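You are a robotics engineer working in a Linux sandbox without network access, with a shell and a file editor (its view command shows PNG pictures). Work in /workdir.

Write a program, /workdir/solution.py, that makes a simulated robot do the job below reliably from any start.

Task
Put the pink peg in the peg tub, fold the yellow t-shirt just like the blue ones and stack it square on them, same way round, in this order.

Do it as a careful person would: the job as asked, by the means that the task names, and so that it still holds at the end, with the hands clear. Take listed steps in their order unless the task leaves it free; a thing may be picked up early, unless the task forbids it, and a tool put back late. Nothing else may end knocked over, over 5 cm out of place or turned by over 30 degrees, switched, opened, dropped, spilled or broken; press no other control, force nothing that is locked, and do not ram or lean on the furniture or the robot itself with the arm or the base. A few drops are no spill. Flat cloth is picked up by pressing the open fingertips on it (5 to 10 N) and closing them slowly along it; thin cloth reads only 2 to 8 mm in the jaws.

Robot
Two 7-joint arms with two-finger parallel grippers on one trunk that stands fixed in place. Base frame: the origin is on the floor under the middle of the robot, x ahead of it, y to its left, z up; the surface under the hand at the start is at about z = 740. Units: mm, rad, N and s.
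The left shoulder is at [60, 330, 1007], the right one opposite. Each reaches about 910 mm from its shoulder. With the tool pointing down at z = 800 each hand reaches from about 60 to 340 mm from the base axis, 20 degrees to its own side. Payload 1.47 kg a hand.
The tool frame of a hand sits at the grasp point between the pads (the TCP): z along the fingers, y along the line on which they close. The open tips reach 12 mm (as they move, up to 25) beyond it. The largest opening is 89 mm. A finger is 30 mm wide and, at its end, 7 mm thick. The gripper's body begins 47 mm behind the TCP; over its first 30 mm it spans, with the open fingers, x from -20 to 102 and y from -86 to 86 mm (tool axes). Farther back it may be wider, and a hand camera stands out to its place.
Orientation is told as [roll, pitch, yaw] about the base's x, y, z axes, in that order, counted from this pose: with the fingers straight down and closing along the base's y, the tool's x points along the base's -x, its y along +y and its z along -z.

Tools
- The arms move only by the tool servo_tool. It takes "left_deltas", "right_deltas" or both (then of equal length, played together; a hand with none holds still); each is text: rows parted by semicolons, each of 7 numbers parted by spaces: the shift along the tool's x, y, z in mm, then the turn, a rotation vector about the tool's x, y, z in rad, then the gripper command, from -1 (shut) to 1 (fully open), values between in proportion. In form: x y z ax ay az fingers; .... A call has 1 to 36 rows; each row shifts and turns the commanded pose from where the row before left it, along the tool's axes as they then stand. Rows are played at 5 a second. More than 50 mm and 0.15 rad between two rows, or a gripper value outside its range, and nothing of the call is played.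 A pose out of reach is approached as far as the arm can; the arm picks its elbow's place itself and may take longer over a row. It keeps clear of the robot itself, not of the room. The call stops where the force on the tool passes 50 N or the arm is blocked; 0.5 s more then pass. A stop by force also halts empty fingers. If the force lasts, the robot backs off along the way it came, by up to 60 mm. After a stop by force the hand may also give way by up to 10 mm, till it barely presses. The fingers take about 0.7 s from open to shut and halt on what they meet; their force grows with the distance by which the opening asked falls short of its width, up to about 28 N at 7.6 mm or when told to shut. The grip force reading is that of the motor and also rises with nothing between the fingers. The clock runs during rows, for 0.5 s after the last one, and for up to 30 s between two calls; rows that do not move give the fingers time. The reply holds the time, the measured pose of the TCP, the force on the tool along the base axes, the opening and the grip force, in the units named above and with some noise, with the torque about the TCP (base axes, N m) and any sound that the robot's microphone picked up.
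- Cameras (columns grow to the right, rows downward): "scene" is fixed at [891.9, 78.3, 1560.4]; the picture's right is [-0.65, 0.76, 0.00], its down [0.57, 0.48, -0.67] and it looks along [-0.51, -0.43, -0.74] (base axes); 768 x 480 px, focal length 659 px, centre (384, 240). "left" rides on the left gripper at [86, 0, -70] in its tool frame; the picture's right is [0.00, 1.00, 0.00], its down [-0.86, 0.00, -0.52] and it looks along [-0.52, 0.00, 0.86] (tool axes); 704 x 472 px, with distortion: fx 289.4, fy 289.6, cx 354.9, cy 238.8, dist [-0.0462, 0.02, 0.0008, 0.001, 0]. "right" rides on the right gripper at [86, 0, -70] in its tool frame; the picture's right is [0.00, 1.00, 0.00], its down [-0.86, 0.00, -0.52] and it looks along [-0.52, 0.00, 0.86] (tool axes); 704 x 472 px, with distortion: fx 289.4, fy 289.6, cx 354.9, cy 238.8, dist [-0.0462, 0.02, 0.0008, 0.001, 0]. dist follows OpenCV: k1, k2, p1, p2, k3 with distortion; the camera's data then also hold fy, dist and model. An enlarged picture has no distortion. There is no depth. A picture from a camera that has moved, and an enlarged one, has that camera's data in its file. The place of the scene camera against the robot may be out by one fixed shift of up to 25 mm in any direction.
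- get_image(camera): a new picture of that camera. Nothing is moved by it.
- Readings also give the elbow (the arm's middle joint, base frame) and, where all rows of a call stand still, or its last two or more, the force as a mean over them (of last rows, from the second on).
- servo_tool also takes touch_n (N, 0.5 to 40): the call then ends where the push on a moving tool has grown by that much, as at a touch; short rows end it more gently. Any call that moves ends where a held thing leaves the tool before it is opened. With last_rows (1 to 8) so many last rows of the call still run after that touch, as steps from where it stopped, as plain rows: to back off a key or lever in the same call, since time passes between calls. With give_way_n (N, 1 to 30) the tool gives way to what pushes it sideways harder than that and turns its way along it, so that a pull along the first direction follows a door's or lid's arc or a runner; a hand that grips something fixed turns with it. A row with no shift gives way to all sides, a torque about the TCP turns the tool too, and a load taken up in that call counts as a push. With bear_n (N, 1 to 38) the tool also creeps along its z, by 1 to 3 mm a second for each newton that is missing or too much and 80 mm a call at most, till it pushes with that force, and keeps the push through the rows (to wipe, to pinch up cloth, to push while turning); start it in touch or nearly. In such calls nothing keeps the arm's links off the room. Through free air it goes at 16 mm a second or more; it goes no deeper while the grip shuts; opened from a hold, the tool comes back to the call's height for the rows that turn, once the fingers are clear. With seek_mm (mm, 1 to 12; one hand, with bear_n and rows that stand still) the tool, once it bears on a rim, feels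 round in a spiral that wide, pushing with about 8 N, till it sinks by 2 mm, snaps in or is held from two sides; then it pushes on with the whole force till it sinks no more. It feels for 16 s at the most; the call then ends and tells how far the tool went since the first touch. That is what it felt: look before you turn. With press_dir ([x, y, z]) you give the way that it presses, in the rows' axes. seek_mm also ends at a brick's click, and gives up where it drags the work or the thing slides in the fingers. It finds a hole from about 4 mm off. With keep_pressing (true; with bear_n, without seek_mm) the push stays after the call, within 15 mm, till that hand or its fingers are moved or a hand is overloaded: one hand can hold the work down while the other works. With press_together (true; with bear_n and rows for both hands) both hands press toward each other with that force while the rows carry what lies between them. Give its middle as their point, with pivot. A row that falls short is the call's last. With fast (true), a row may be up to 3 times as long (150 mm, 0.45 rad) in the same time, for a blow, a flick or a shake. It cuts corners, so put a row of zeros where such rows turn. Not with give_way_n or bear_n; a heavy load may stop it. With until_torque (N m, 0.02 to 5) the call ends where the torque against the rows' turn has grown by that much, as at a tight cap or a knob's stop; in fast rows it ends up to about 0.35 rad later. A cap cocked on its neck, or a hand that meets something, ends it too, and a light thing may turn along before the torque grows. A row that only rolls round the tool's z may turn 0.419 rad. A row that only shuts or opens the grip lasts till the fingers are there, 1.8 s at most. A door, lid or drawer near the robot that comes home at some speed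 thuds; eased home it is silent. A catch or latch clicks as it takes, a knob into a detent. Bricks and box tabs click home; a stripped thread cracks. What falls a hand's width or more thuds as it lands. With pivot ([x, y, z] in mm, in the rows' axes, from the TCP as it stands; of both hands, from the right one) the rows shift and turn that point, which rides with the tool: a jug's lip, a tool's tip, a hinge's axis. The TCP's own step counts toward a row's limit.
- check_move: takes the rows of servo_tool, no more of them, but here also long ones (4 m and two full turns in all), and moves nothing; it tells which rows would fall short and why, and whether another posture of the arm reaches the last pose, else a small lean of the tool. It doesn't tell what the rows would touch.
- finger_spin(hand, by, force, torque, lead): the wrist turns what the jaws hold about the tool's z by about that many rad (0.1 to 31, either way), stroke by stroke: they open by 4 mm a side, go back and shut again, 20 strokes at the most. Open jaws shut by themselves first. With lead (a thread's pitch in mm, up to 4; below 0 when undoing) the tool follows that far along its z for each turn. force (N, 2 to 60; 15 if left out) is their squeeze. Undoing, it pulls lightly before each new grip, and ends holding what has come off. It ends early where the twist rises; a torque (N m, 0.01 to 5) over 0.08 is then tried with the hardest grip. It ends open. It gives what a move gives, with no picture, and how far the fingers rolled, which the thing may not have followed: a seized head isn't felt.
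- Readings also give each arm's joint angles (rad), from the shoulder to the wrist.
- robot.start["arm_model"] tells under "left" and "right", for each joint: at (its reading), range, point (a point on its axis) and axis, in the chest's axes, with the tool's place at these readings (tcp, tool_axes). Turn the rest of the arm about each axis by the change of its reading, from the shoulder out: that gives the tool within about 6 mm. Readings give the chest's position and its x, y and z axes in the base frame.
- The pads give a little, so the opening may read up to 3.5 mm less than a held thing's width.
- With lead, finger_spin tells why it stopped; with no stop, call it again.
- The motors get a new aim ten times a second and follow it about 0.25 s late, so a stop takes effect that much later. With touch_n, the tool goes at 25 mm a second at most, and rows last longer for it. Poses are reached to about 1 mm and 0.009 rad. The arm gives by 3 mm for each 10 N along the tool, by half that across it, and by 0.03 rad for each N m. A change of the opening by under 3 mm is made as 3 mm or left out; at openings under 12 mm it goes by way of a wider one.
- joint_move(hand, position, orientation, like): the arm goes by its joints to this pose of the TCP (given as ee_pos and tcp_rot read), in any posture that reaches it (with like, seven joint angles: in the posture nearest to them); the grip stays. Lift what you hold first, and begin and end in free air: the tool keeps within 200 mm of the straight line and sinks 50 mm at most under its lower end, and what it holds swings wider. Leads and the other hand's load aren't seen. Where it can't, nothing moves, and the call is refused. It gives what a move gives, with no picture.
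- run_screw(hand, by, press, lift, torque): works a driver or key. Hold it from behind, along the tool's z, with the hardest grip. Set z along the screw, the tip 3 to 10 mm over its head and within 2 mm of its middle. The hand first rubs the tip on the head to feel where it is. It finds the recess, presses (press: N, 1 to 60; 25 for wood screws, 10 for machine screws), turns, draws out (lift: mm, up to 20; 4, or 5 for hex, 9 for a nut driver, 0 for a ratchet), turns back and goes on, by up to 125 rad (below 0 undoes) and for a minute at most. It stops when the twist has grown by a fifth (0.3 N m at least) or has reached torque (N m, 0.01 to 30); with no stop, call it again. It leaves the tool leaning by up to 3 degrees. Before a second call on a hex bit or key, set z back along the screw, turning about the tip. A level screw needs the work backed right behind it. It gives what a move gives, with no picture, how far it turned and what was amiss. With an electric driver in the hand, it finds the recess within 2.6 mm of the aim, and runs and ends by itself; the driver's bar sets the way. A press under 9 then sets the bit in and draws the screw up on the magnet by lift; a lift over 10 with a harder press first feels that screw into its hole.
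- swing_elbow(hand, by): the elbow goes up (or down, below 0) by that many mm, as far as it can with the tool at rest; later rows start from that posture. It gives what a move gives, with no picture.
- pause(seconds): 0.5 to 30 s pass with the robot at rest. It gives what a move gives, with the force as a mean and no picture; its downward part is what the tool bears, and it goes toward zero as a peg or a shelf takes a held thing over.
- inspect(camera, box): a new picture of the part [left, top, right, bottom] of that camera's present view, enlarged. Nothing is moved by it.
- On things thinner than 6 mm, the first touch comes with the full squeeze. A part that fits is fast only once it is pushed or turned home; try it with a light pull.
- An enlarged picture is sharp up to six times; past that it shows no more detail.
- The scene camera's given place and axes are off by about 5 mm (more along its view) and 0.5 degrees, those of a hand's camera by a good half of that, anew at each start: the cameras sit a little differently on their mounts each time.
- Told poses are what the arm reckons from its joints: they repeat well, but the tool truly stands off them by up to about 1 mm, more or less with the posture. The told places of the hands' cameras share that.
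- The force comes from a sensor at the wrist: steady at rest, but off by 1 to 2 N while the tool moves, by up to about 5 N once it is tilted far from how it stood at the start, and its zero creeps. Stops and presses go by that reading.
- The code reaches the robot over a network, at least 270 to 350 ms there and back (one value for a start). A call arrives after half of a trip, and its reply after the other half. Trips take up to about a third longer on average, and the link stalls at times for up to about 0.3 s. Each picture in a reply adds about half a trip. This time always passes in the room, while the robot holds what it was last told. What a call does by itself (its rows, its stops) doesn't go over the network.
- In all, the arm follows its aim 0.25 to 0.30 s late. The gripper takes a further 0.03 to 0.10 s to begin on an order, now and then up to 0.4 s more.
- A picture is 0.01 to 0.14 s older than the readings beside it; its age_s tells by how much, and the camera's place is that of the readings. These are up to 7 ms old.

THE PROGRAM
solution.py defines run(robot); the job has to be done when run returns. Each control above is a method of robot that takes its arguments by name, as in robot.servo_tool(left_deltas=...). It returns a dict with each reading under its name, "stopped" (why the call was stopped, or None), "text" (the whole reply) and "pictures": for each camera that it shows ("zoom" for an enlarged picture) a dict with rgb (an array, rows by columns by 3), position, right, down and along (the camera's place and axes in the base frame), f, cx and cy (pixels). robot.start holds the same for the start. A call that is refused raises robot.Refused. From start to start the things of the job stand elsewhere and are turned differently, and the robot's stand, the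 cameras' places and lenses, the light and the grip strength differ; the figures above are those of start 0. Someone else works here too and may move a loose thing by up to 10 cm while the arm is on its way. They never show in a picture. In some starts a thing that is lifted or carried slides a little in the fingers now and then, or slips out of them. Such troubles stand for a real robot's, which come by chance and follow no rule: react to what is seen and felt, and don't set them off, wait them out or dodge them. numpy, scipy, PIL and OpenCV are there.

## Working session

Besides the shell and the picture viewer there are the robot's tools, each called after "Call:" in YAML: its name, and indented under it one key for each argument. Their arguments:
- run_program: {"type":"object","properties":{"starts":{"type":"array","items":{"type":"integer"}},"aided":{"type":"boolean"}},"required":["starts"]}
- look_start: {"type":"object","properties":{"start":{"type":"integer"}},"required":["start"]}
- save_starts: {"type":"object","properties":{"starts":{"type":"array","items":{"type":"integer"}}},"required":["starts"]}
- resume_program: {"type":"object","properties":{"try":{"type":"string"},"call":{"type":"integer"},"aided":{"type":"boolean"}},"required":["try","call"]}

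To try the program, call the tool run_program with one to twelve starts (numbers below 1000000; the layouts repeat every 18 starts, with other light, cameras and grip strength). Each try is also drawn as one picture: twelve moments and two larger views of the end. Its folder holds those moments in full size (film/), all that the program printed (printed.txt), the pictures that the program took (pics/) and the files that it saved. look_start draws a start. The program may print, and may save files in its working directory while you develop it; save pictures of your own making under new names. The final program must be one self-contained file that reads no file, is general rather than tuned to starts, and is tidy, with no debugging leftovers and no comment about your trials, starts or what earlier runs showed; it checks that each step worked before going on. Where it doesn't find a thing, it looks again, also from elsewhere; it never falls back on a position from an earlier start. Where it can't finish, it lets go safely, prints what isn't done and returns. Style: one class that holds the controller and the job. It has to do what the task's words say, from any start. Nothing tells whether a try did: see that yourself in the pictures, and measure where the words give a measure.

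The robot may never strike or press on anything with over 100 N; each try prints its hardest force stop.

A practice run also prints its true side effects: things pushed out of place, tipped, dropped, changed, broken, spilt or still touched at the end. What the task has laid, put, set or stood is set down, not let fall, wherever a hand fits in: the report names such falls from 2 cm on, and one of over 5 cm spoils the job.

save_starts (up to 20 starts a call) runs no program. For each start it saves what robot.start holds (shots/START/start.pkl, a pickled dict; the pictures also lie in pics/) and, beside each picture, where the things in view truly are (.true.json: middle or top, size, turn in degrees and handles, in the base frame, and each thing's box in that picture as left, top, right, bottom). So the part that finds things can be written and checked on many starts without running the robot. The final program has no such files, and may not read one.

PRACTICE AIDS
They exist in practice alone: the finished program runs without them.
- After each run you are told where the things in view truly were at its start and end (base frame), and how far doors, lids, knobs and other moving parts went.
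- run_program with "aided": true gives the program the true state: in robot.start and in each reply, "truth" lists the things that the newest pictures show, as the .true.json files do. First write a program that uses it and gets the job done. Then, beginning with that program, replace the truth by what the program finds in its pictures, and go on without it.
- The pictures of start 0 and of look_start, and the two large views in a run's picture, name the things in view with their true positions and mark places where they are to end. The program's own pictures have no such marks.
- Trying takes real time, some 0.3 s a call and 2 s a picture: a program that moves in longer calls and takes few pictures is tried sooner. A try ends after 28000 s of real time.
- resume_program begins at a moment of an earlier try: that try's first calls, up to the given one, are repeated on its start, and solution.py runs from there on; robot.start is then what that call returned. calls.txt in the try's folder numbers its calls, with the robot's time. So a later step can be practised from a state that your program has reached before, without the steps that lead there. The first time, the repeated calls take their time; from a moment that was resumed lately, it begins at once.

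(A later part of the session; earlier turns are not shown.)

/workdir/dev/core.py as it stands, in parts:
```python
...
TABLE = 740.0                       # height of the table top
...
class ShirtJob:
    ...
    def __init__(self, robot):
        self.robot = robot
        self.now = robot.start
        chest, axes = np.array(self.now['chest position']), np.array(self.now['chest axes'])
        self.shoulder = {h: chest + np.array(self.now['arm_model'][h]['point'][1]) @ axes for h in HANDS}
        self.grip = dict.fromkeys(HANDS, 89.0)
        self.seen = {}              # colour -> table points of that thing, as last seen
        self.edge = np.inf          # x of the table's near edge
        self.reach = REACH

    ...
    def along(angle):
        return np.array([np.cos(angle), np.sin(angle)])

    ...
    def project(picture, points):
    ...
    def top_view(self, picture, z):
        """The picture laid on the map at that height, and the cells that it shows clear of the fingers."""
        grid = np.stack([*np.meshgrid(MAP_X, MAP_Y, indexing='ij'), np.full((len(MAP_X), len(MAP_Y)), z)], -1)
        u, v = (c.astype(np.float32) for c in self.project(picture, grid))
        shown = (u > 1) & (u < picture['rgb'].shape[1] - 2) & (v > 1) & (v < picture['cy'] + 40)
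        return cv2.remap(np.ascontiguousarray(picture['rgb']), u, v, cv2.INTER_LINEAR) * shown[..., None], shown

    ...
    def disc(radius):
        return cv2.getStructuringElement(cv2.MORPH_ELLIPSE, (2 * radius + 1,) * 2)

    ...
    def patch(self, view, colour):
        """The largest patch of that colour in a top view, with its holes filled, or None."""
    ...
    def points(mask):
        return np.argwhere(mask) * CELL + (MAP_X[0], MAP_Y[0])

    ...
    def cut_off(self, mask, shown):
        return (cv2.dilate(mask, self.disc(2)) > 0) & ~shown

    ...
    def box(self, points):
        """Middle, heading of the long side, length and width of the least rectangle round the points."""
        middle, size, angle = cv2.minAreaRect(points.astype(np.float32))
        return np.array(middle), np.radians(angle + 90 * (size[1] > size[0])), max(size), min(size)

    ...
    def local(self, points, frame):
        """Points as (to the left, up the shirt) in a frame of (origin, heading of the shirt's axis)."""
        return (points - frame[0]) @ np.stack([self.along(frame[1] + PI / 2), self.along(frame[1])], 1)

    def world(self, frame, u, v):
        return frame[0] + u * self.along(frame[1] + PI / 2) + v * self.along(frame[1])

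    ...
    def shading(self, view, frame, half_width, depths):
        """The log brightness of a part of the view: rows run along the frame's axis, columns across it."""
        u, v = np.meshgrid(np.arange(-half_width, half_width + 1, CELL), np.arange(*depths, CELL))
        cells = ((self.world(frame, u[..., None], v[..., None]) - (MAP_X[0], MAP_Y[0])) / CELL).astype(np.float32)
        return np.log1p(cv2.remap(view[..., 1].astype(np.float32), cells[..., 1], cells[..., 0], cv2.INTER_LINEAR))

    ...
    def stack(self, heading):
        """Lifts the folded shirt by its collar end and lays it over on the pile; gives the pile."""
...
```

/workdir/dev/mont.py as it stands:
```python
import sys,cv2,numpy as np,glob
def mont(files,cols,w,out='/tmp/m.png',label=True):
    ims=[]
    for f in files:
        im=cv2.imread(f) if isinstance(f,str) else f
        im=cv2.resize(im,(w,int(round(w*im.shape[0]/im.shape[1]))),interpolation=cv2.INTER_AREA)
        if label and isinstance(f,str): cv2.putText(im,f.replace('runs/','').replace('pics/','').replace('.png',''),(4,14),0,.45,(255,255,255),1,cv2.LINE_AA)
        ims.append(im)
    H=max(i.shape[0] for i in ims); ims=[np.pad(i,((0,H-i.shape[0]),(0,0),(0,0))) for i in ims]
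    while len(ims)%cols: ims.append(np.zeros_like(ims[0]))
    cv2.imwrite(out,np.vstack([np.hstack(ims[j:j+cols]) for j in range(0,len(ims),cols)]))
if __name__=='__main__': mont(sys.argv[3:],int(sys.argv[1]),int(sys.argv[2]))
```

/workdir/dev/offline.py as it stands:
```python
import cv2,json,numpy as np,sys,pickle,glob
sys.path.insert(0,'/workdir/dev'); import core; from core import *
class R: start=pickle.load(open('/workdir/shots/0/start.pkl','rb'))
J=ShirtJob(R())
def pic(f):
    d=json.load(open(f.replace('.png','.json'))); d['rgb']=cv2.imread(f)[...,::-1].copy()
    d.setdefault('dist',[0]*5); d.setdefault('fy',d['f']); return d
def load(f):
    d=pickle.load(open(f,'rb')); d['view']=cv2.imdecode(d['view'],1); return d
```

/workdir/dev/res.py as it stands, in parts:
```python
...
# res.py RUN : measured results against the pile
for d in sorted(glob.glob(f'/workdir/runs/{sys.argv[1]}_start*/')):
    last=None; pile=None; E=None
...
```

View /workdir/runs/031_start200/film.png

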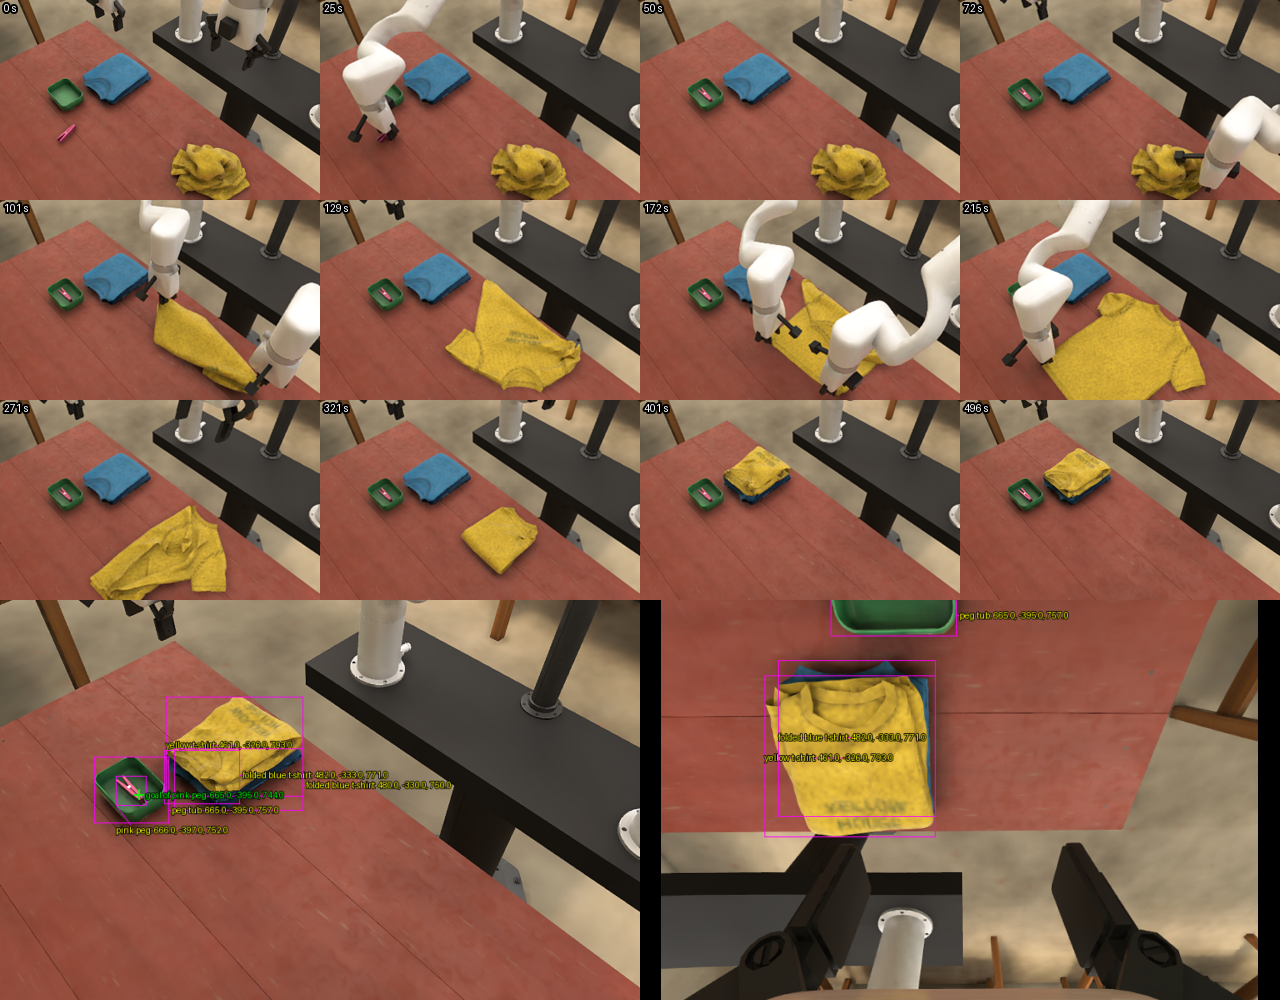

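```bash
cd /workdir; cat > dev/fres.py <<'E'
import sys,re,glob,os; sys.path.insert(0,'/workdir/dev')
from offline import *
from mont import mont
from multiprocessing import Pool
P={0:(484,-549,0),1:(483,-333,0),2:(481,-332,0),12:(482,-332,0),3:(481,-206,0),4:(482,-432,0),5:(532,-182,0),6:(532,-82,0),7:(542,-283,1.5),8:(582,-282,0),9:(482,-230,2),10:(561,-296,10.5),11:(482,-132,0),13:(486,-348,1),14:(481,-224,0),15:(531,23,0),16:(482,-33,0),17:(482,-33,0)}
def one(d):
    st=int(d.split('start')[1].strip('/')); x,y,a=P[st%18]; a=np.radians(a)
    fr=(np.array([x,y])-114.5*J.along(a),a); out=[]; run=[]
    for f in sorted(glob.glob(d+'pics/*.png')):
        if 'scene' in f: continue
        p=pic(f)
        if p['position'][2]<TABLE+330 or np.linalg.norm(np.array(p['position'][:2])-(x,y))>260: ok=False
        else:
            view,shown=J.top_view(p,TABLE+55); m=J.patch(view,'yellow')
            ok=m is not None and np.linalg.norm(J.points(m).mean(0)-(x,y))<60
        if ok: run.append((f,m,view))
        elif run: out.append(run); run=[]
    if run: out.append(run)
    res=[]
    for k,run in enumerate(out):
      for f,m,view in (run if ALL else run[-1:]):
        pts=J.points(m); u,v=J.local(pts,fr).T; mid,h,L,W=J.box(pts)
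        ends=np.percentile(J.local(pts,(mid,h)),(0,4,96,100),axis=0)
        chest = cv2.GaussianBlur(J.shading(view, fr, 75, (60, 140)), (0, 0), 1.2)
        cr = np.percentile(cv2.morphologyEx(chest, cv2.MORPH_BLACKHAT, J.disc(6))[10:-10, 10:-10], 97)
        txt='%d.%d %s edges R%+.0f L%+.0f fold%+.0f col%+.0f size %.0f x %.0f box %.0f x %.0f fill %.2f stick %.0f crease %.2f'%(st,k,os.path.basename(f)[:3],-u.min()-94.5,u.max()-94.5,-v.min(),v.max()-229,np.ptp(v),np.ptp(u),L,W,len(u)*4/L/W,np.diff(ends,axis=0)[::2].max(),cr)
        U,V=np.meshgrid(np.arange(150,-150,-1.),np.arange(265,-35,-1.))
        g=np.concatenate([J.world(fr,U[...,None],V[...,None]),np.full(U.shape+(1,),TABLE+55)],-1)
        p=pic(f); a_,b_=(c.astype(np.float32) for c in J.project(p,g))
        im=cv2.remap(p['rgb'],a_,b_,cv2.INTER_CUBIC)[...,::-1].copy()
        cv2.rectangle(im,(int(150-94.5),265-229),(int(150+94.5),265),(255,255,255),1)
        cv2.putText(im,'%d.%d %s'%(st,k,'END' if k==len(out)-1 and f==run[-1][0] else ''),(3,14),0,.5,(255,255,255),1,cv2.LINE_AA)
        res.append((txt,im))
    return res
ALL='all' in sys.argv
if __name__=='__main__':
    ds=sorted(glob.glob(f'/workdir/runs/{sys.argv[1]}_start*/'))
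    sel=[a for a in sys.argv[2:] if a.isdigit()]
    if sel: ds=[d for d in ds if d.split('start')[1].strip('/') in sel]
    with Pool(6) as p: R=sum(p.map(one,ds),[])
    for t,_ in R: print(t)
    mont([i for _,i in R],5,300)
E
time python3 dev/fres.py 031; nproc
```

```text
200.0 242 edges R-7 L+6 fold-92 col-14 size 124 x 188 box 188 x 124 fill 0.94 stick 10 crease 0.03
201.0 268 edges R+10 L+16 fold+12 col-6 size 236 x 214 box 226 x 216 fill 0.89 stick 21 crease 0.15
201.1 489 edges R+8 L+12 fold-88 col-4 size 138 x 208 box 208 x 138 fill 0.86 stick 20 crease 0.03
202.0 255 edges R+6 L-10 fold-84 col-8 size 136 x 184 box 184 x 136 fill 0.89 stick 16 crease 0.08
203.0 249 edges R+10 L+4 fold+2 col-16 size 214 x 202 box 214 x 202 fill 0.85 stick 24 crease 0.05
203.1 497 edges R+4 L+14 fold-80 col-18 size 130 x 206 box 206 x 130 fill 0.90 stick 17 crease 0.10
204.0 246 edges R+10 L-4 fold-78 col-0 size 150 x 194 box 192 x 151 fill 0.87 stick 18 crease 0.08
205.0 257 edges R+22 L-8 fold-80 col-5 size 145 x 203 box 202 x 144 fill 0.91 stick 15 crease 0.03
206.0 380 edges R+14 L+12 fold+2 col+2 size 232 x 214 box 230 x 206 fill 0.93 stick 14 crease 0.11
206.1 808 edges R+22 L+12 fold+20 col-4 size 244 x 222 box 228 x 217 fill 0.85 stick 21 crease 0.26
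207.0 264 edges R+11 L-3 fold-91 col-8 size 131 x 197 box 198 x 128 fill 0.91 stick 14 crease 0.05
208.0 240 edges R+9 L-4 fold+2 col-14 size 217 x 194 box 214 x 192 fill 0.90 stick 16 crease 0.06
209.0 332 edges R+8 L+2 fold-4 col-4 size 220 x 198 box 220 x 198 fill 0.88 stick 21 crease 0.06
210.0 225 edges R+28 L+4 fold-2 col-2 size 224 x 220 box 221 x 220 fill 0.88 stick 23 crease 0.10
210.1 656 edges R+8 L+2 fold-92 col-6 size 130 x 198 box 197 x 128 fill 0.94 stick 12 crease 0.14
211.0 224 edges R-10 L-6 fold-119 col-1 size 109 x 173 box 168 x 112 fill 0.84 stick 15 crease 0.00
2
real	0m6.118s
user	0m9.554s
sys	0m1.346s
```

View /tmp/m.png

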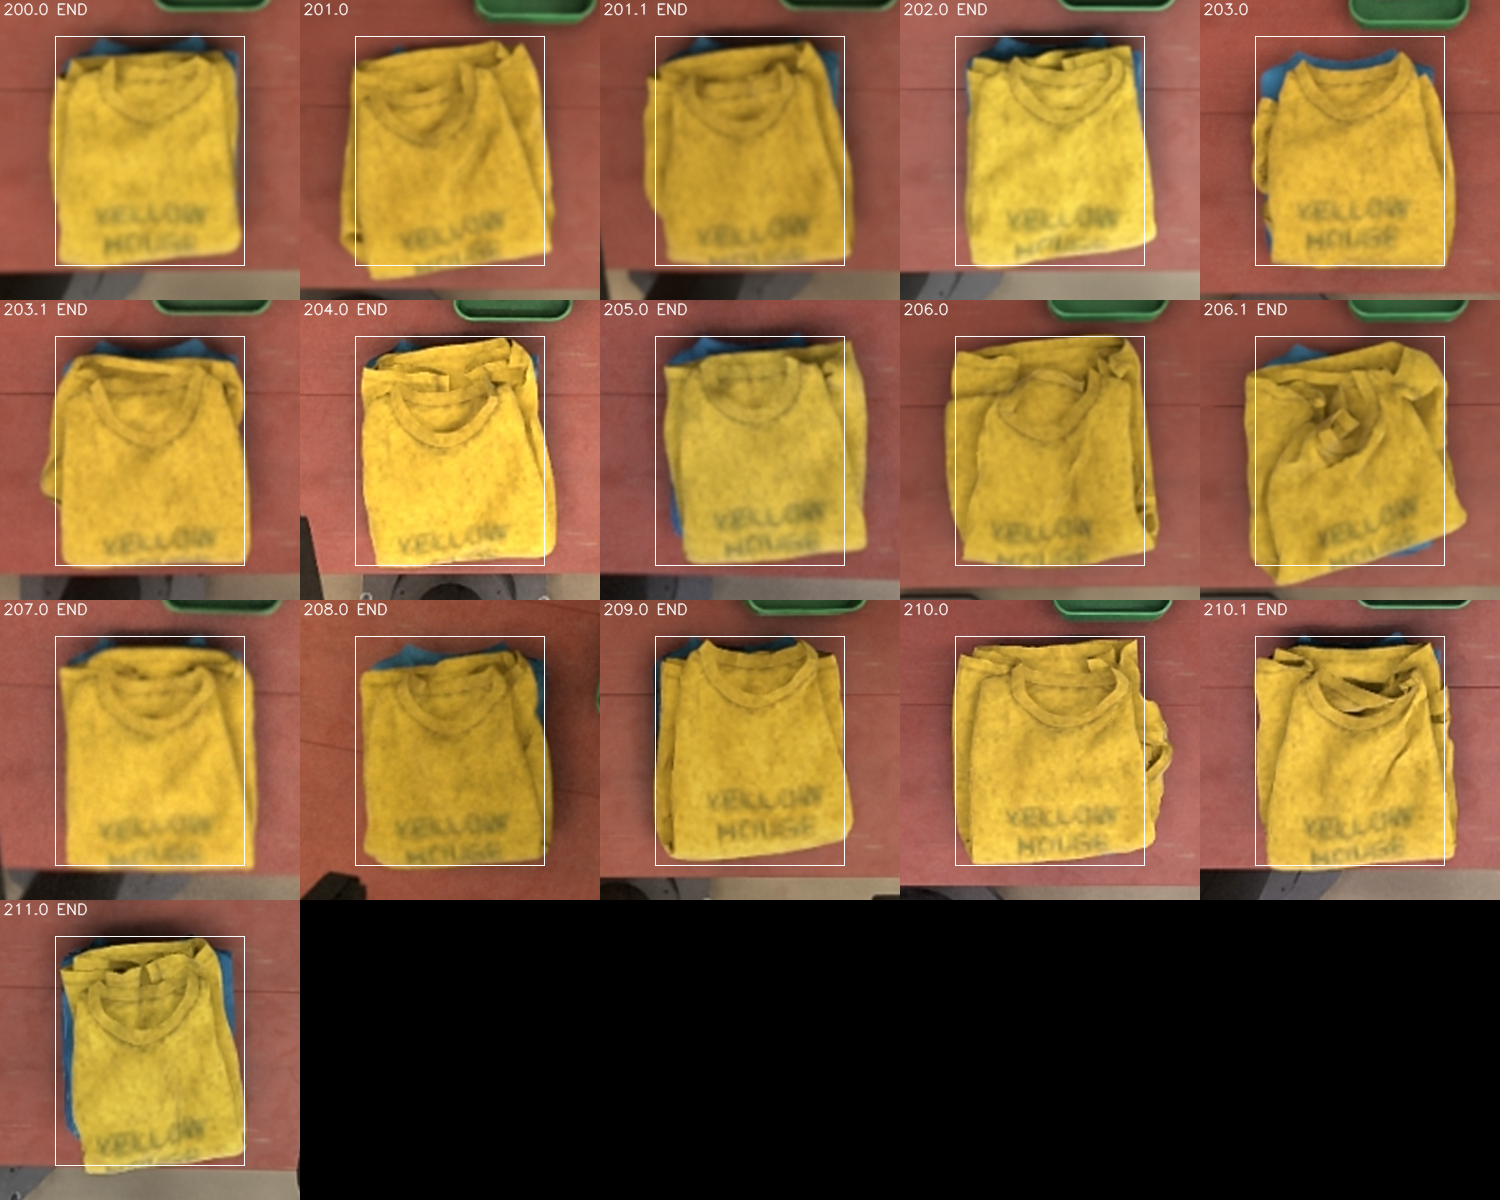

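```bash
cd /workdir; python3 - <<'E'
s=open('dev/fres.py').read()
s=s.replace("        if ok: run.append((f,m,view))\n","        if ok and J.cut_off(m,shown).any(): continue\n        if ok: run.append((f,m,view))\n")
open('dev/fres.py','w').write(s)
E
python3 dev/fres.py 031 all; cat runs/031_start206/printed.txt
```

```text
200.0 193 edges R-0 L+4 fold-2 col-20 size 208 x 192 box 205 x 189 fill 0.94 stick 13 crease 0.22
200.0 203 edges R-2 L+6 fold-6 col-22 size 202 x 192 box 204 x 189 fill 0.93 stick 13 crease 0.11
200.0 213 edges R-2 L+6 fold-8 col-20 size 202 x 192 box 200 x 189 fill 0.93 stick 11 crease 0.05
200.0 238 edges R-4 L+8 fold-2 col-18 size 210 x 192 box 207 x 191 fill 0.93 stick 12 crease 0.05
201.0 239 edges R+10 L+20 fold+8 col-6 size 232 x 218 box 220 x 219 fill 0.88 stick 23 crease 0.11
201.0 241 edges R+10 L+20 fold+8 col-6 size 232 x 218 box 220 x 220 fill 0.88 stick 24 crease 0.11
201.0 266 edges R+10 L+16 fold+12 col-6 size 236 x 214 box 227 x 216 fill 0.89 stick 21 crease 0.16
201.0 268 edges R+10 L+16 fold+12 col-6 size 236 x 214 box 226 x 216 fill 0.89 stick 21 crease 0.15
201.1 449 edges R+12 L+12 fold-4 col-14 size 212 x 212 box 217 x 201 fill 0.89 stick 14 crease 0.13
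201.1 459 edges R+10 L+12 fold-4 col-12 size 214 x 210 box 215 x 201 fill 0.90 stick 14 crease 0.04
201.1 461 edges R+10 L+12 fold-4 col-12 size 214 x 210 box 215 x 201 fill 0.90 stick 14 crease 0.04
201.1 485 edges R+8 L+12 fold+0 col-10 size 220 x 208 box 219 x 204 fill 0.90 stick 15 crease 0.03
202.0 206 edges R+12 L-8 fold-0 col-18 size 210 x 192 box 205 x 195 fill 0.86 stick 17 crease 0.22
202.0 216 edges R+12 L-10 fold-4 col-12 size 212 x 190 box 201 x 195 fill 0.87 stick 18 crease 0.35
202.0 226 edges R+10 L-8 fold-6 col-12 size 210 x 190 box 201 x 196 fill 0.88 stick 18 crease 0.12
202.0 250 edges R+12 L-8 fold-2 col-10 size 216 x 192 box 209 x 192 fill 0.90 stick 15 crease 0.09
203.0 201 edges R+10 L-2 fold+4 col-30 size 202 x 196 box 202 x 196 fill 0.89 stick 18 crease 0.21
203.0 212 edges R+10 L+2 fold+2 col-22 size 208 x 200 box 206 x 201 fill 0.85 stick 19 crease 0.15
203.0 222 edges R+8 L+2 fold-2 col-16 size 210 x 198 box 210 x 197 fill 0.85 stick 21 crease 0.08
203.0 247 edges R+10 L+4 fold+4 col-16 size 216 x 202 box 215 x 202 fill 0.85 stick 24 crease 0.04
203.0 249 edges R+10 L+4 fold+2 col-16 size 214 x 202 box 214 x 202 fill 0.85 stick 24 crease 0.05
203.1 458 edges R+6 L+16 fold-2 col-22 size 204 x 210 box 210 x 204 fill 0.89 stick 20 crease 0.09
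203.1 468 edges R+8 L+16 fold-4 col-22 size 202 x 212 box 212 x 202 fill 0.88 stick 20 crease 0.07
203.1 470 edges R+8 L+16 fold-4 col-22 size 202 x 212 box 212 x 202 fill 0.88 stick 20 crease 0.07
203.1 493 edges R+6 L+14 fold+2 col-22 size 208 x 208 box 208 x 207 fill 0.89 stick 20 crease 0.10
204.0 205 edges R+10 L-6 fold-2 col-6 size 220 x 192 box 214 x 187 fill 0.93 stick 15 crease 0.15
204.0 215 edges R+10 L-6 fold-4 col-6 size 218 x 192 box 213 x 189 fill 0.93 stick 14 crease 0.05
204.0 217 edges R+10 L-6 fold-4 col-6 size 218 x 192 box 213 x 189 fill 0.93 stick 14 crease 0.05
204.0 242 edges R+10 L-4 fold+2 col-4 size 226 x 194 box 221 x 189 fill 0.93 stick 15 crease 0.07
205.0 216 edges R+25 L-8 fold-6 col-11 size 212 x 206 box 206 x 202 fill 0.92 stick 15 crease 0.05
205.0 226 edges R+25 L-8 fold-8 col-9 size 213 x 206 box 206 x 201 fill 0.92 stick 15 crease 0.06
205.0 228 edges R+25 L-8 fold-8 col-9 size 213 x 206 box 206 x 201 fill 0.92 stick 15 crease 0.05
205.0 253 edges R+22 L-8 fold-2 col-7 size 221 x 203 box 207 x 206 fill 0.92 stick 15 crease 0.07
206.0 352 edges R+14 L+10 fold-2 col+4 size 230 x 212 box 227 x 205 fill 0.93 stick 15 crease 0.07
206.0 354 edges R+14 L+10 fold-2 col+4 size 230 x 212 box 227 x 205 fill 0.92 stick 15 crease 0.07
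206.0 378 edges R+14 L+12 fold+2 col+2 size 232 x 214 box 230 x 206 fill 0.93 stick 14 crease 0.13
206.0 380 edges R+14 L+12 fold+2 col+2 size 232 x 214 box 230 x 206 fill 0.93 stick 14 crease 0.11
206.1 773 edges R+24 L+10 fold+28 col-8 size 248 x 222 box 232 x 209 fill 0.84 stick 20 crease 0.55
206.1 782 edges R+22 L+10 fold+14 col-6 size 236 x 220 box 221 x 213 fill 0.86 stick 20 crease 0.51
206.1 784 edges R+22 L+10 fold+14 col-6 size 236 x 220 box 222 x 212 fill 0.86 stick 21 crease 0.50
206.1 808 edges R+22 L+12 fold+20 col-4 size 244 x 222 box 228 x 217 fill 0.85 stick 21 crease 0.26
207.0 223 edges R+12 L-4 fold+2 col-12 size 219 x 197 box 220 x 193 fill 0.94 stick 14 crease 0.09
207.0 233 edges R+12 L-3 fold+0 col-11 size 218 x 198 box 219 x 194 fill 0.94 stick 14 crease 0.05
207.0 235 edges R+12 L-4 fold-0 col-11 size 218 x 197 box 218 x 193 fill 0.94 stick 13 crease 0.05
207.0 259 edges R+11 L-3 fold+4 col-11 size 222 x 197 box 223 x 194 fill 0.94 stick 14 crease 0.08
208.0 199 edges R+3 L-2 fold+3 col-17 size 215 x 190 box 209 x 185 fill 0.92 stick 16 crease 0.13
208.0 209 edges R+2 L-2 fold-1 col-17 size 211 x 189 box 206 x 186 fill 0.93 stick 15 crease 0.07
208.0 211 edges R+2 L-2 fold-1 col-17 size 211 x 189 box 207 x 186 fill 0.92 stick 16 crease 0.07
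208.0 236 edges R+3 L-3 fold+5 col-16 size 218 x 189 box 211 x 187 fill 0.93 stick 14 crease 0.08
209.0 287 edges R+10 L-6 fold-4 col-14 size 210 x 192 box 207 x 193 fill 0.88 stick 19 crease 0.09
209.0 297 edges R+10 L-4 fold-10 col-10 size 208 x 194 box 208 x 194 fill 0.88 stick 18 crease 0.06
209.0 299 edges R+10 L-4 fold-10 col-10 size 208 x 194 box 208 x 194 fill 0.88 stick 18 crease 0.06
209.0 324 edges R+6 L-4 fold-2 col-8 size 218 x 190 box 216 x 190 fill 0.90 stick 18 crease 0.07
209.0 332 edges R+8 L+2 fold-4 col-4 size 220 x 198 box 220 x 198 fill 0.88 stick 21 crease 0.06
210.0 195 edges R+28 L+4 fold-2 col-4 size 222 x 220 box 221 x 217 fill 0.88 stick 23 crease 0.08
210.0 198 edges R+28 L+4 fold-2 col-4 size 222 x 220 box 220 x 217 fill 0.88 stick 23 crease 0.08
210.0 223 edges R+28 L+4 fold-0 col-4 size 224 x 220 box 220 x 219 fill 0.89 stick 23 crease 0.10
210.0 225 edges R+28 L+4 fold-2 col-2 size 224 x 220 box 221 x 220 fill 0.88 stick 23 crease 0.10
210.1 626 edges R+12 L-0 fold-2 col-10 size 216 x 200 box 215 x 195 fill 0.94 stick 13 crease 0.25
210.1 628 edges R+12 L-0 fold-2 col-10 size 216 x 200 box 215 x 195 fill 0.94 stick 13 crease 0.25
210.1 652 edges R+12 L-0 fold+2 col-8 size 222 x 200 box 220 x 199 fill 0.94 stick 12 crease 0.18
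211.0 192 edges R+0 L-8 fold+5 col-11 size 223 x 182 box 218 x 171 fill 0.91 stick 14 crease 0.07
211.0 194 edges R+0 L-8 fold+5 col-11 size 223 x 182 box 218 x 171 fill 0.91 stick 14 crease 0.07
211.0 220 edges R+2 L-6 fold+7 col-9 size 227 x 185 box 222 x 171 fill 0.92 stick 13 crease 0.08
retrying: a move fell short (no way there)
while letting go: a move fell short (no way there)
retrying: the shirt is on the pile, but it is not of the size of the others
retrying: the cloth is not in the hand
retrying: the shirt is folded, but it is not of the size of the others and its edges are off
retrying: the shirt is on the pile, but it is not of the size of the others and it lies askew
not done: folding and stacking the shirt; seeing that the peg is still in the tub
```

```bash
cd /workdir; cat > dev/fseq.py <<'E'
import sys,re,glob,os; sys.path.insert(0,'/workdir/dev')
from offline import *
from mont import mont
def views(d,lo=0,hi=9999):
    out=[]
    for f in sorted(glob.glob(d+'/pics/*.png')):
        n=int(os.path.basename(f)[:3])
        if 'scene' in f or not lo<=n<=hi: continue
        p=pic(f)
        if p['position'][2]<TABLE+330: continue
        view,shown=J.top_view(p,TABLE+6); m=J.patch(view,'yellow')
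        if m is None or J.cut_off(m,shown).sum()>60: continue
        c=J.points(m).mean(0); U,V=np.meshgrid(np.arange(300,-300,-2.),np.arange(280,-280,-2.))
        g=np.stack([c[0]+V,c[1]+U,np.full(U.shape,TABLE+6)],-1); a,b=(x.astype(np.float32) for x in J.project(p,g))
        im=cv2.remap(p['rgb'],a,b,cv2.INTER_LINEAR)[...,::-1].copy()
        cv2.putText(im,'%s:%d'%(d[-3:],n),(3,16),0,.6,(255,255,255),1,cv2.LINE_AA); out.append((n,im,c))
    return out
if __name__=='__main__':
    ims=[]
    for a in sys.argv[4:]:
        s,*r=a.split(':'); ims+=[i for _,i,_ in views(f'/workdir/runs/{sys.argv[1]}_start{s}',*map(int,r))]
    mont(ims,int(sys.argv[3]),int(sys.argv[2]))
E
python3 dev/fseq.py 031 200 8 206
```

```text
(no output)
```

View /tmp/m.png

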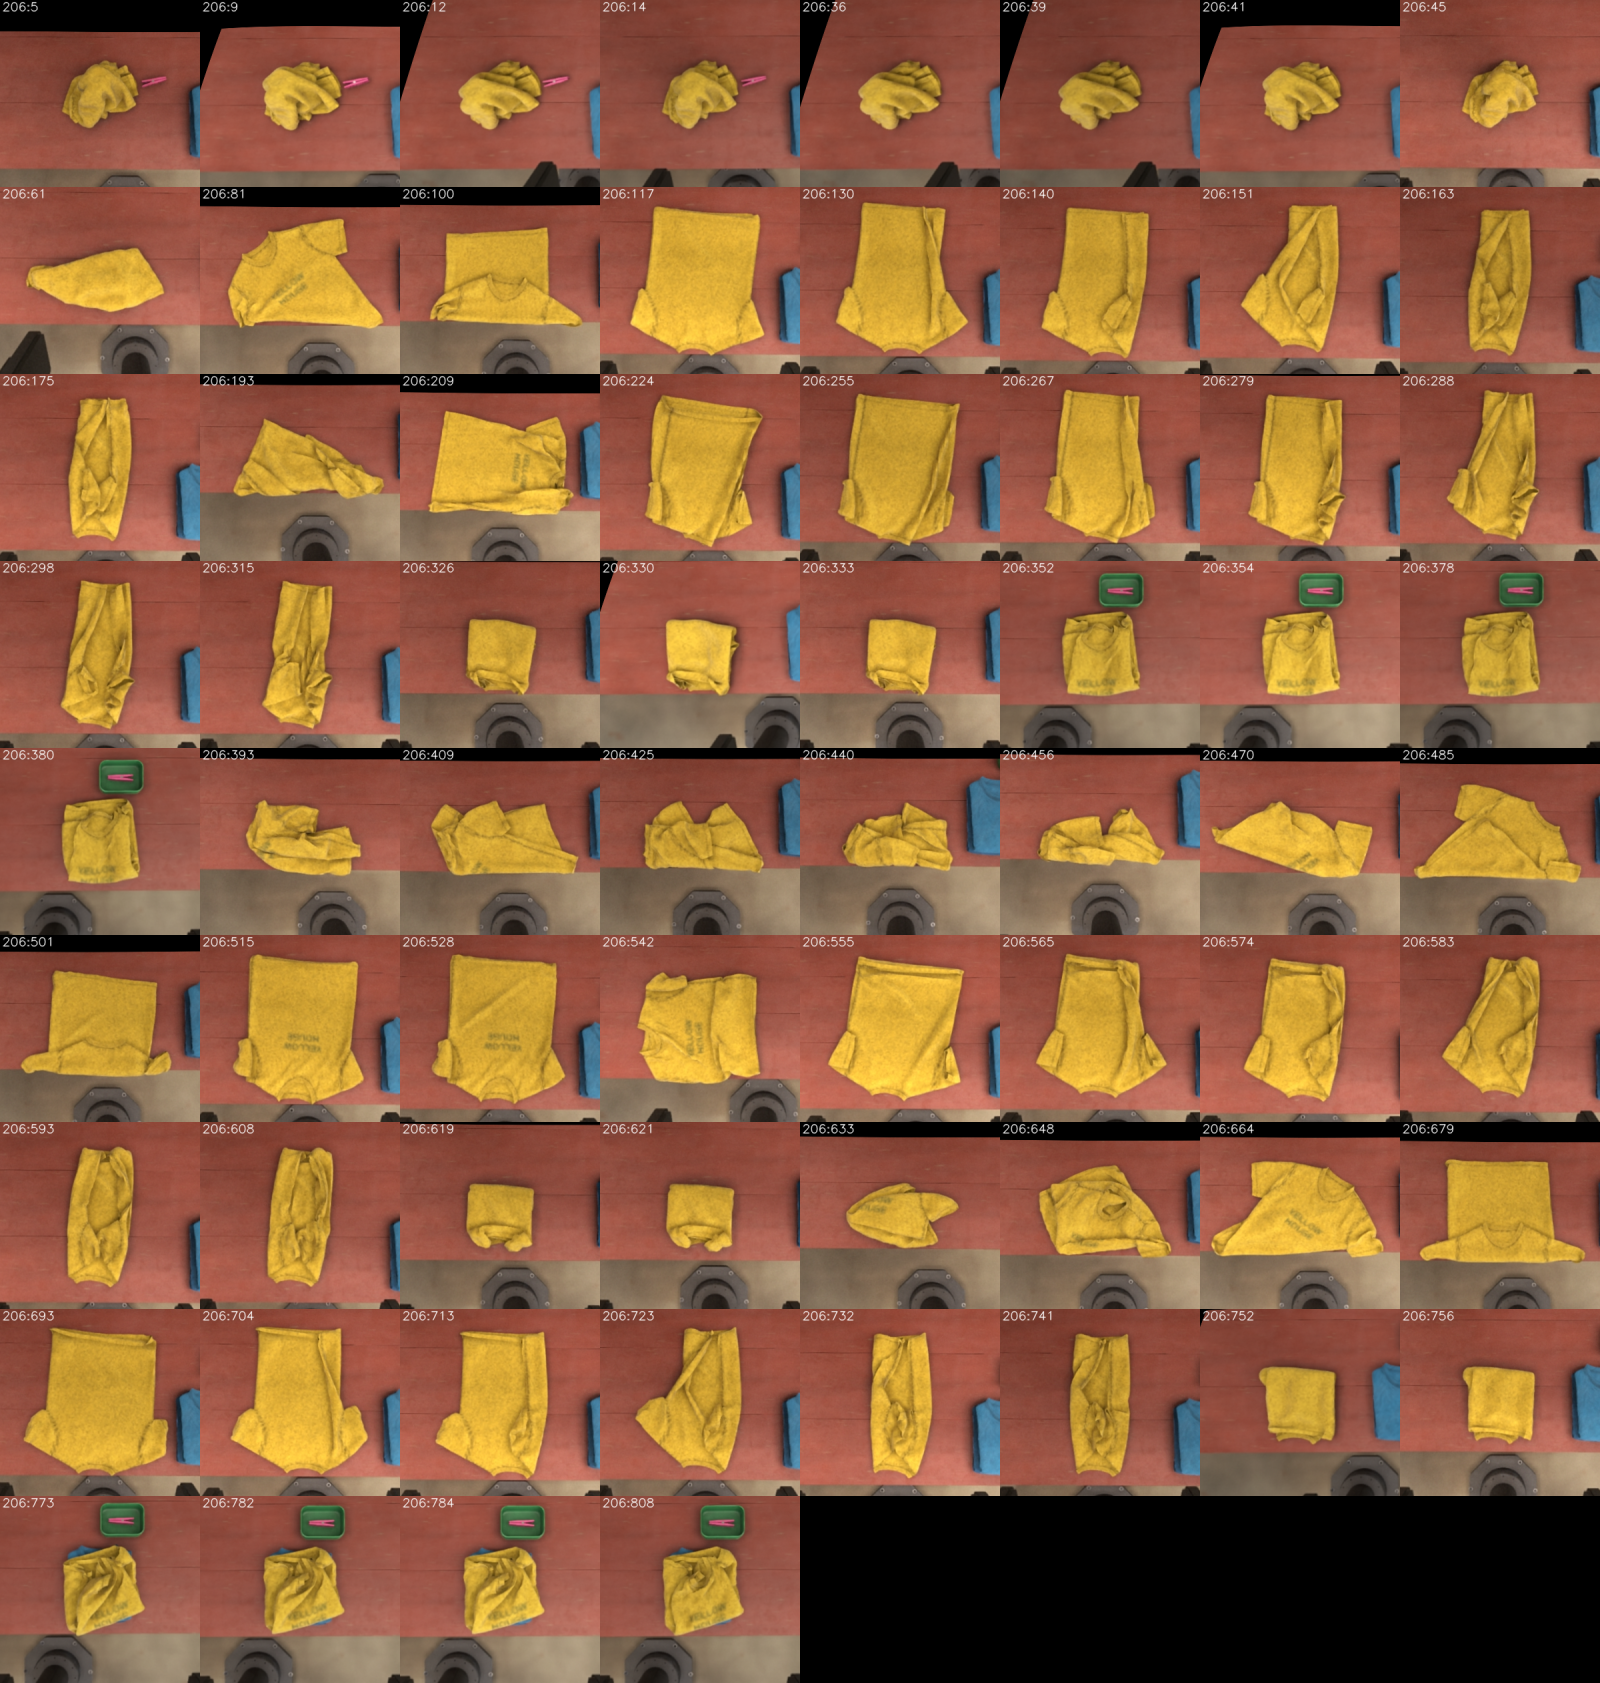

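```bash
cd /workdir; sed -n 150,185p runs/031_start206/calls.txt; ls runs/031_start206/pics | sed -n '/^16/,/^20/p' | tr '\n' ' '; cat runs/031_start206/pics/175_*.json | head -50; cat dev/mock.py
```

```text
150 384.9 s joint_move
151 387.4 s joint_move
152 389.1 s servo_tool
153 389.4 s get_image
154 391.3 s joint_move
155 391.6 s get_image
156 394.1 s joint_move
157 398.2 s servo_tool
158 400.7 s servo_tool
159 403.5 s servo_tool
160 404.8 s servo_tool
161 408.9 s servo_tool
162 411.6 s servo_tool
163 418.3 s servo_tool
164 421.4 s servo_tool
165 424.0 s joint_move
166 426.4 s joint_move
167 428.1 s servo_tool
168 428.5 s get_image
169 430.2 s joint_move
170 430.7 s get_image
171 433.9 s joint_move
172 440.4 s servo_tool
173 442.9 s servo_tool
174 444.8 s servo_tool
175 446.0 s servo_tool
176 450.9 s servo_tool
177 454.0 s servo_tool
178 461.7 s servo_tool
179 464.7 s servo_tool
180 467.6 s joint_move
181 470.8 s joint_move
182 472.4 s servo_tool
183 472.8 s get_image
184 476.1 s joint_move
185 480.6 s servo_tool
163_left.json 163_left.png 175_left.json 175_left.png 190_left.json 190_left.png 193_left.json 193_left.png 207_left.json {"position": [618.4, 34.0, 1324.4], "right": [-0.0008, -1.0, -0.0016], "down": [-0.9899, 0.0005, 0.1422], "along": [-0.1422, 0.0017, -0.9899], "f": 289.4, "cx": 354.9, "cy": 238.8, "fy": 289.6, "dist": [-0.0462, 0.02, 0.0008, 0.001, 0], "model": "radial", "age_s": 0.036}import sys; sys.path.insert(0,'/workdir/dev')
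from offline import *
import traceback
PILES={0:(484,-549),1:(483,-333),3:(482,-207),4:(483,-433),5:(533,-183),6:(533,-83),7:(542,-285),8:(583,-283),10:(561,-300),11:(483,-133),15:(531,23),16:(482,-33)}
EDGE={5:375,6:375,7:375,15:375,8:425}
class M(ShirtJob):
    gap=42; creep=15; release=(28,60,10); hem_release=(30,35,6)
    def collar_tips(s,m,f): return 0,np.array([226.,226.])
    def lies_at(s,*a): return False
    def __init__(s,lay):
        super().__init__(R()); s.at={h:ShirtJob.pose(s,h) for h in HANDS}; s.edge=EDGE.get(lay,325)+8; s.out=[]
        c=np.array(PILES[lay],float); s.pile=(c-(111,0),0.02)
        s.seen['blue']=s.points(s.poly(s.pile,[(-91,0),(91,0),(91,222),(-91,222)]))
        s.seen['green']=s.points(s.poly(s.pile,[(-122,252),(-2,252),(-2,336),(-122,336)]))
    def poly(s,fr,pts):
        m=np.zeros((len(MAP_X),len(MAP_Y)),np.uint8)
        q=np.array([(s.world(fr,*p)-(MAP_X[0],MAP_Y[0]))/CELL for p in pts])[:,::-1].round().astype(np.int32)
        return cv2.fillPoly(m,[q],1)
    def pose(s,h): return s.at[h].copy()
    def log(s,*a): pass
    def snap(s,*a): pass
    def shirt(s): pass
    def check_hold(s,h): pass
    now={'left_grip_width':5,'right_grip_width':5}
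    def let_go(s,hands,w=0,stroke=(0,0),rise=0):
        ShirtJob.let_go(s,hands,w,stroke,rise)
        if len(hands)==1 and w==44: s.out.append('solo %s'%s.at[hands[0]][:3].round())
    def swing(s,h,p): s.at[h]=s.within_reach(h,p)
    def move(s,*steps,**k):
        for st in steps:
            if st=={'grip':30} and k.get('hands')==[LEFT]: s.out.append('LETGO %s'%s.at[LEFT].round(1))
            for h in HANDS:
                if h in st:
                    p=s.at[h]=s.within_reach(h,st[h]); s.worst[h]=max(s.worst[h],s.tilt(p) if p[2]<860 else 0)
                    s.low=max(s.low,(s.lifted_clear(p,s.floor(p[:2]))-p)[2])
    def tell(s,name):
        s.out.append('%s %.2f/%.2f low%.0f'%(name,s.worst[LEFT],s.worst[RIGHT],s.low)); s.worst=dict.fromkeys(HANDS,0); s.low=0
    worst=None; low=0
    def glance(s,h,c,z):
        mid=(s.at[LEFT][:2]+s.at[RIGHT][:2])/2; s.seen[c]=s.points(s.poly((mid,s.head),[(-90,0),(90,0),(90,255),(-90,255)])); return 1
    def find(s,c,*a,**k): return s.mask,None
    def find_pile(s): return s.pile,(222,182)
if __name__=='__main__':
  for lay in PILES:
    s=M(lay); s.worst=dict.fromkeys(HANDS,0)
    try:
        pl=s.shirt_place(); s.head=pl[1]; s.out.append('y%.0f th%.2f'%(pl[0][1],pl[1]))
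        s.lay_away(290,{LEFT:0.1,RIGHT:PI-0.1}) if lay%2 else s.lay_away(290,{LEFT:PI-0.1,RIGHT:0.1}); s.tell('lay')
        fr=(s.world(pl,0,LENGTH),pl[1]+PI)
        half=[(156,0),(156,270),(200,250),(245,345),(155,405),(55,430),(50,442)]
        m=s.poly(fr,half+[(-u,v) for u,v in half[::-1]])
        for side in (1,-1):
            for xy,shift in s.flap(m,fr,side,(side*80,)*2,8):
                s.carry_over(xy,shift,fr[1]+PI/2)
        s.tell('sides')
        half=[(90,0),(90,418),(55,430),(50,442)]
        m=s.poly(fr,half+[(-u,v) for u,v in half[::-1]])
        s.mask=m; c=s.hem_corners(m,fr,13); s.out.append('d%.0f/%.0f'%(np.linalg.norm(c[1]-s.shoulder[LEFT][:2]),np.linalg.norm(c[0]-s.shoulder[RIGHT][:2])))
        try: hd=s.fold_half(m,fr); s.tell('half')
        except RuntimeError as e: hd=fr[1]; s.seen['yellow']=s.world(fr,0,320)[None]; s.out.append(str(e))
        s.mask=s.poly((s.seen['yellow'][0],hd),[(-92,-110),(92,-110),(92,110),(-92,110)])
        s.stack(hd); s.tell('stack')
        s.mask=s.poly(s.pile,[(-92,-5),(92,-5),(92,200),(-92,200)]); s.draw_shoulders_out(s.pile,(222,182)); s.tell('tug'); s.pat_flat(s.pile,(222,182)); s.tell('pat')
    except Exception as e: s.out.append('FAIL '+traceback.format_exc().split('\n')[-2]+' in '+traceback.extract_tb(e.__traceback__)[1].name)
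    print(lay,' | '.join(s.out))
```

```bash
cd /workdir; d=runs/031_start206; paste <(grep get_image $d/calls.txt | awk '{print $1}') <(ls $d/pics | grep png | grep -v '^000' ) | head -40 | tr '\n' ';'; echo; sed -n 118,150p $d/calls.txt
```

```text
4	005_left.png;7	009_right.png;9	012_right.png;11	014_right.png;14	018_right.png;20	026_right.png;22	028_right.png;28	036_right.png;30	039_right.png;32	041_right.png;35	045_left.png;46	061_left.png;59	079_left.png;61	081_left.png;74	098_left.png;76	100_left.png;89	117_left.png;91	119_left.png;100	130_left.png;109	140_left.png;118	151_left.png;120	153_left.png;129	163_left.png;140	175_left.png;153	190_left.png;155	193_left.png;168	207_left.png;170	209_left.png;183	224_left.png;196	238_left.png;198	240_left.png;211	255_left.png;213	257_left.png;222	267_left.png;224	269_left.png;233	279_left.png;242	288_left.png;251	298_left.png;267	315_left.png;277	326_left.png;
118 294.5 s get_image
119 296.0 s joint_move
120 296.4 s get_image
121 299.1 s joint_move
122 302.2 s servo_tool
123 304.7 s servo_tool
124 306.6 s servo_tool
125 309.3 s servo_tool
126 312.3 s servo_tool
127 313.9 s joint_move
128 315.6 s servo_tool
129 315.9 s get_image
130 319.1 s joint_move
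131 323.7 s servo_tool
132 326.3 s servo_tool
133 332.8 s servo_tool
134 334.5 s servo_tool
135 337.0 s servo_tool
136 339.4 s servo_tool
137 342.8 s joint_move
138 345.2 s joint_move
139 347.0 s servo_tool
140 347.4 s get_image
141 350.6 s joint_move
142 354.9 s servo_tool
143 357.3 s servo_tool
144 360.6 s servo_tool
145 362.7 s servo_tool
146 367.9 s servo_tool
147 371.4 s servo_tool
148 379.1 s servo_tool
149 381.6 s servo_tool
150 384.9 s joint_move
```

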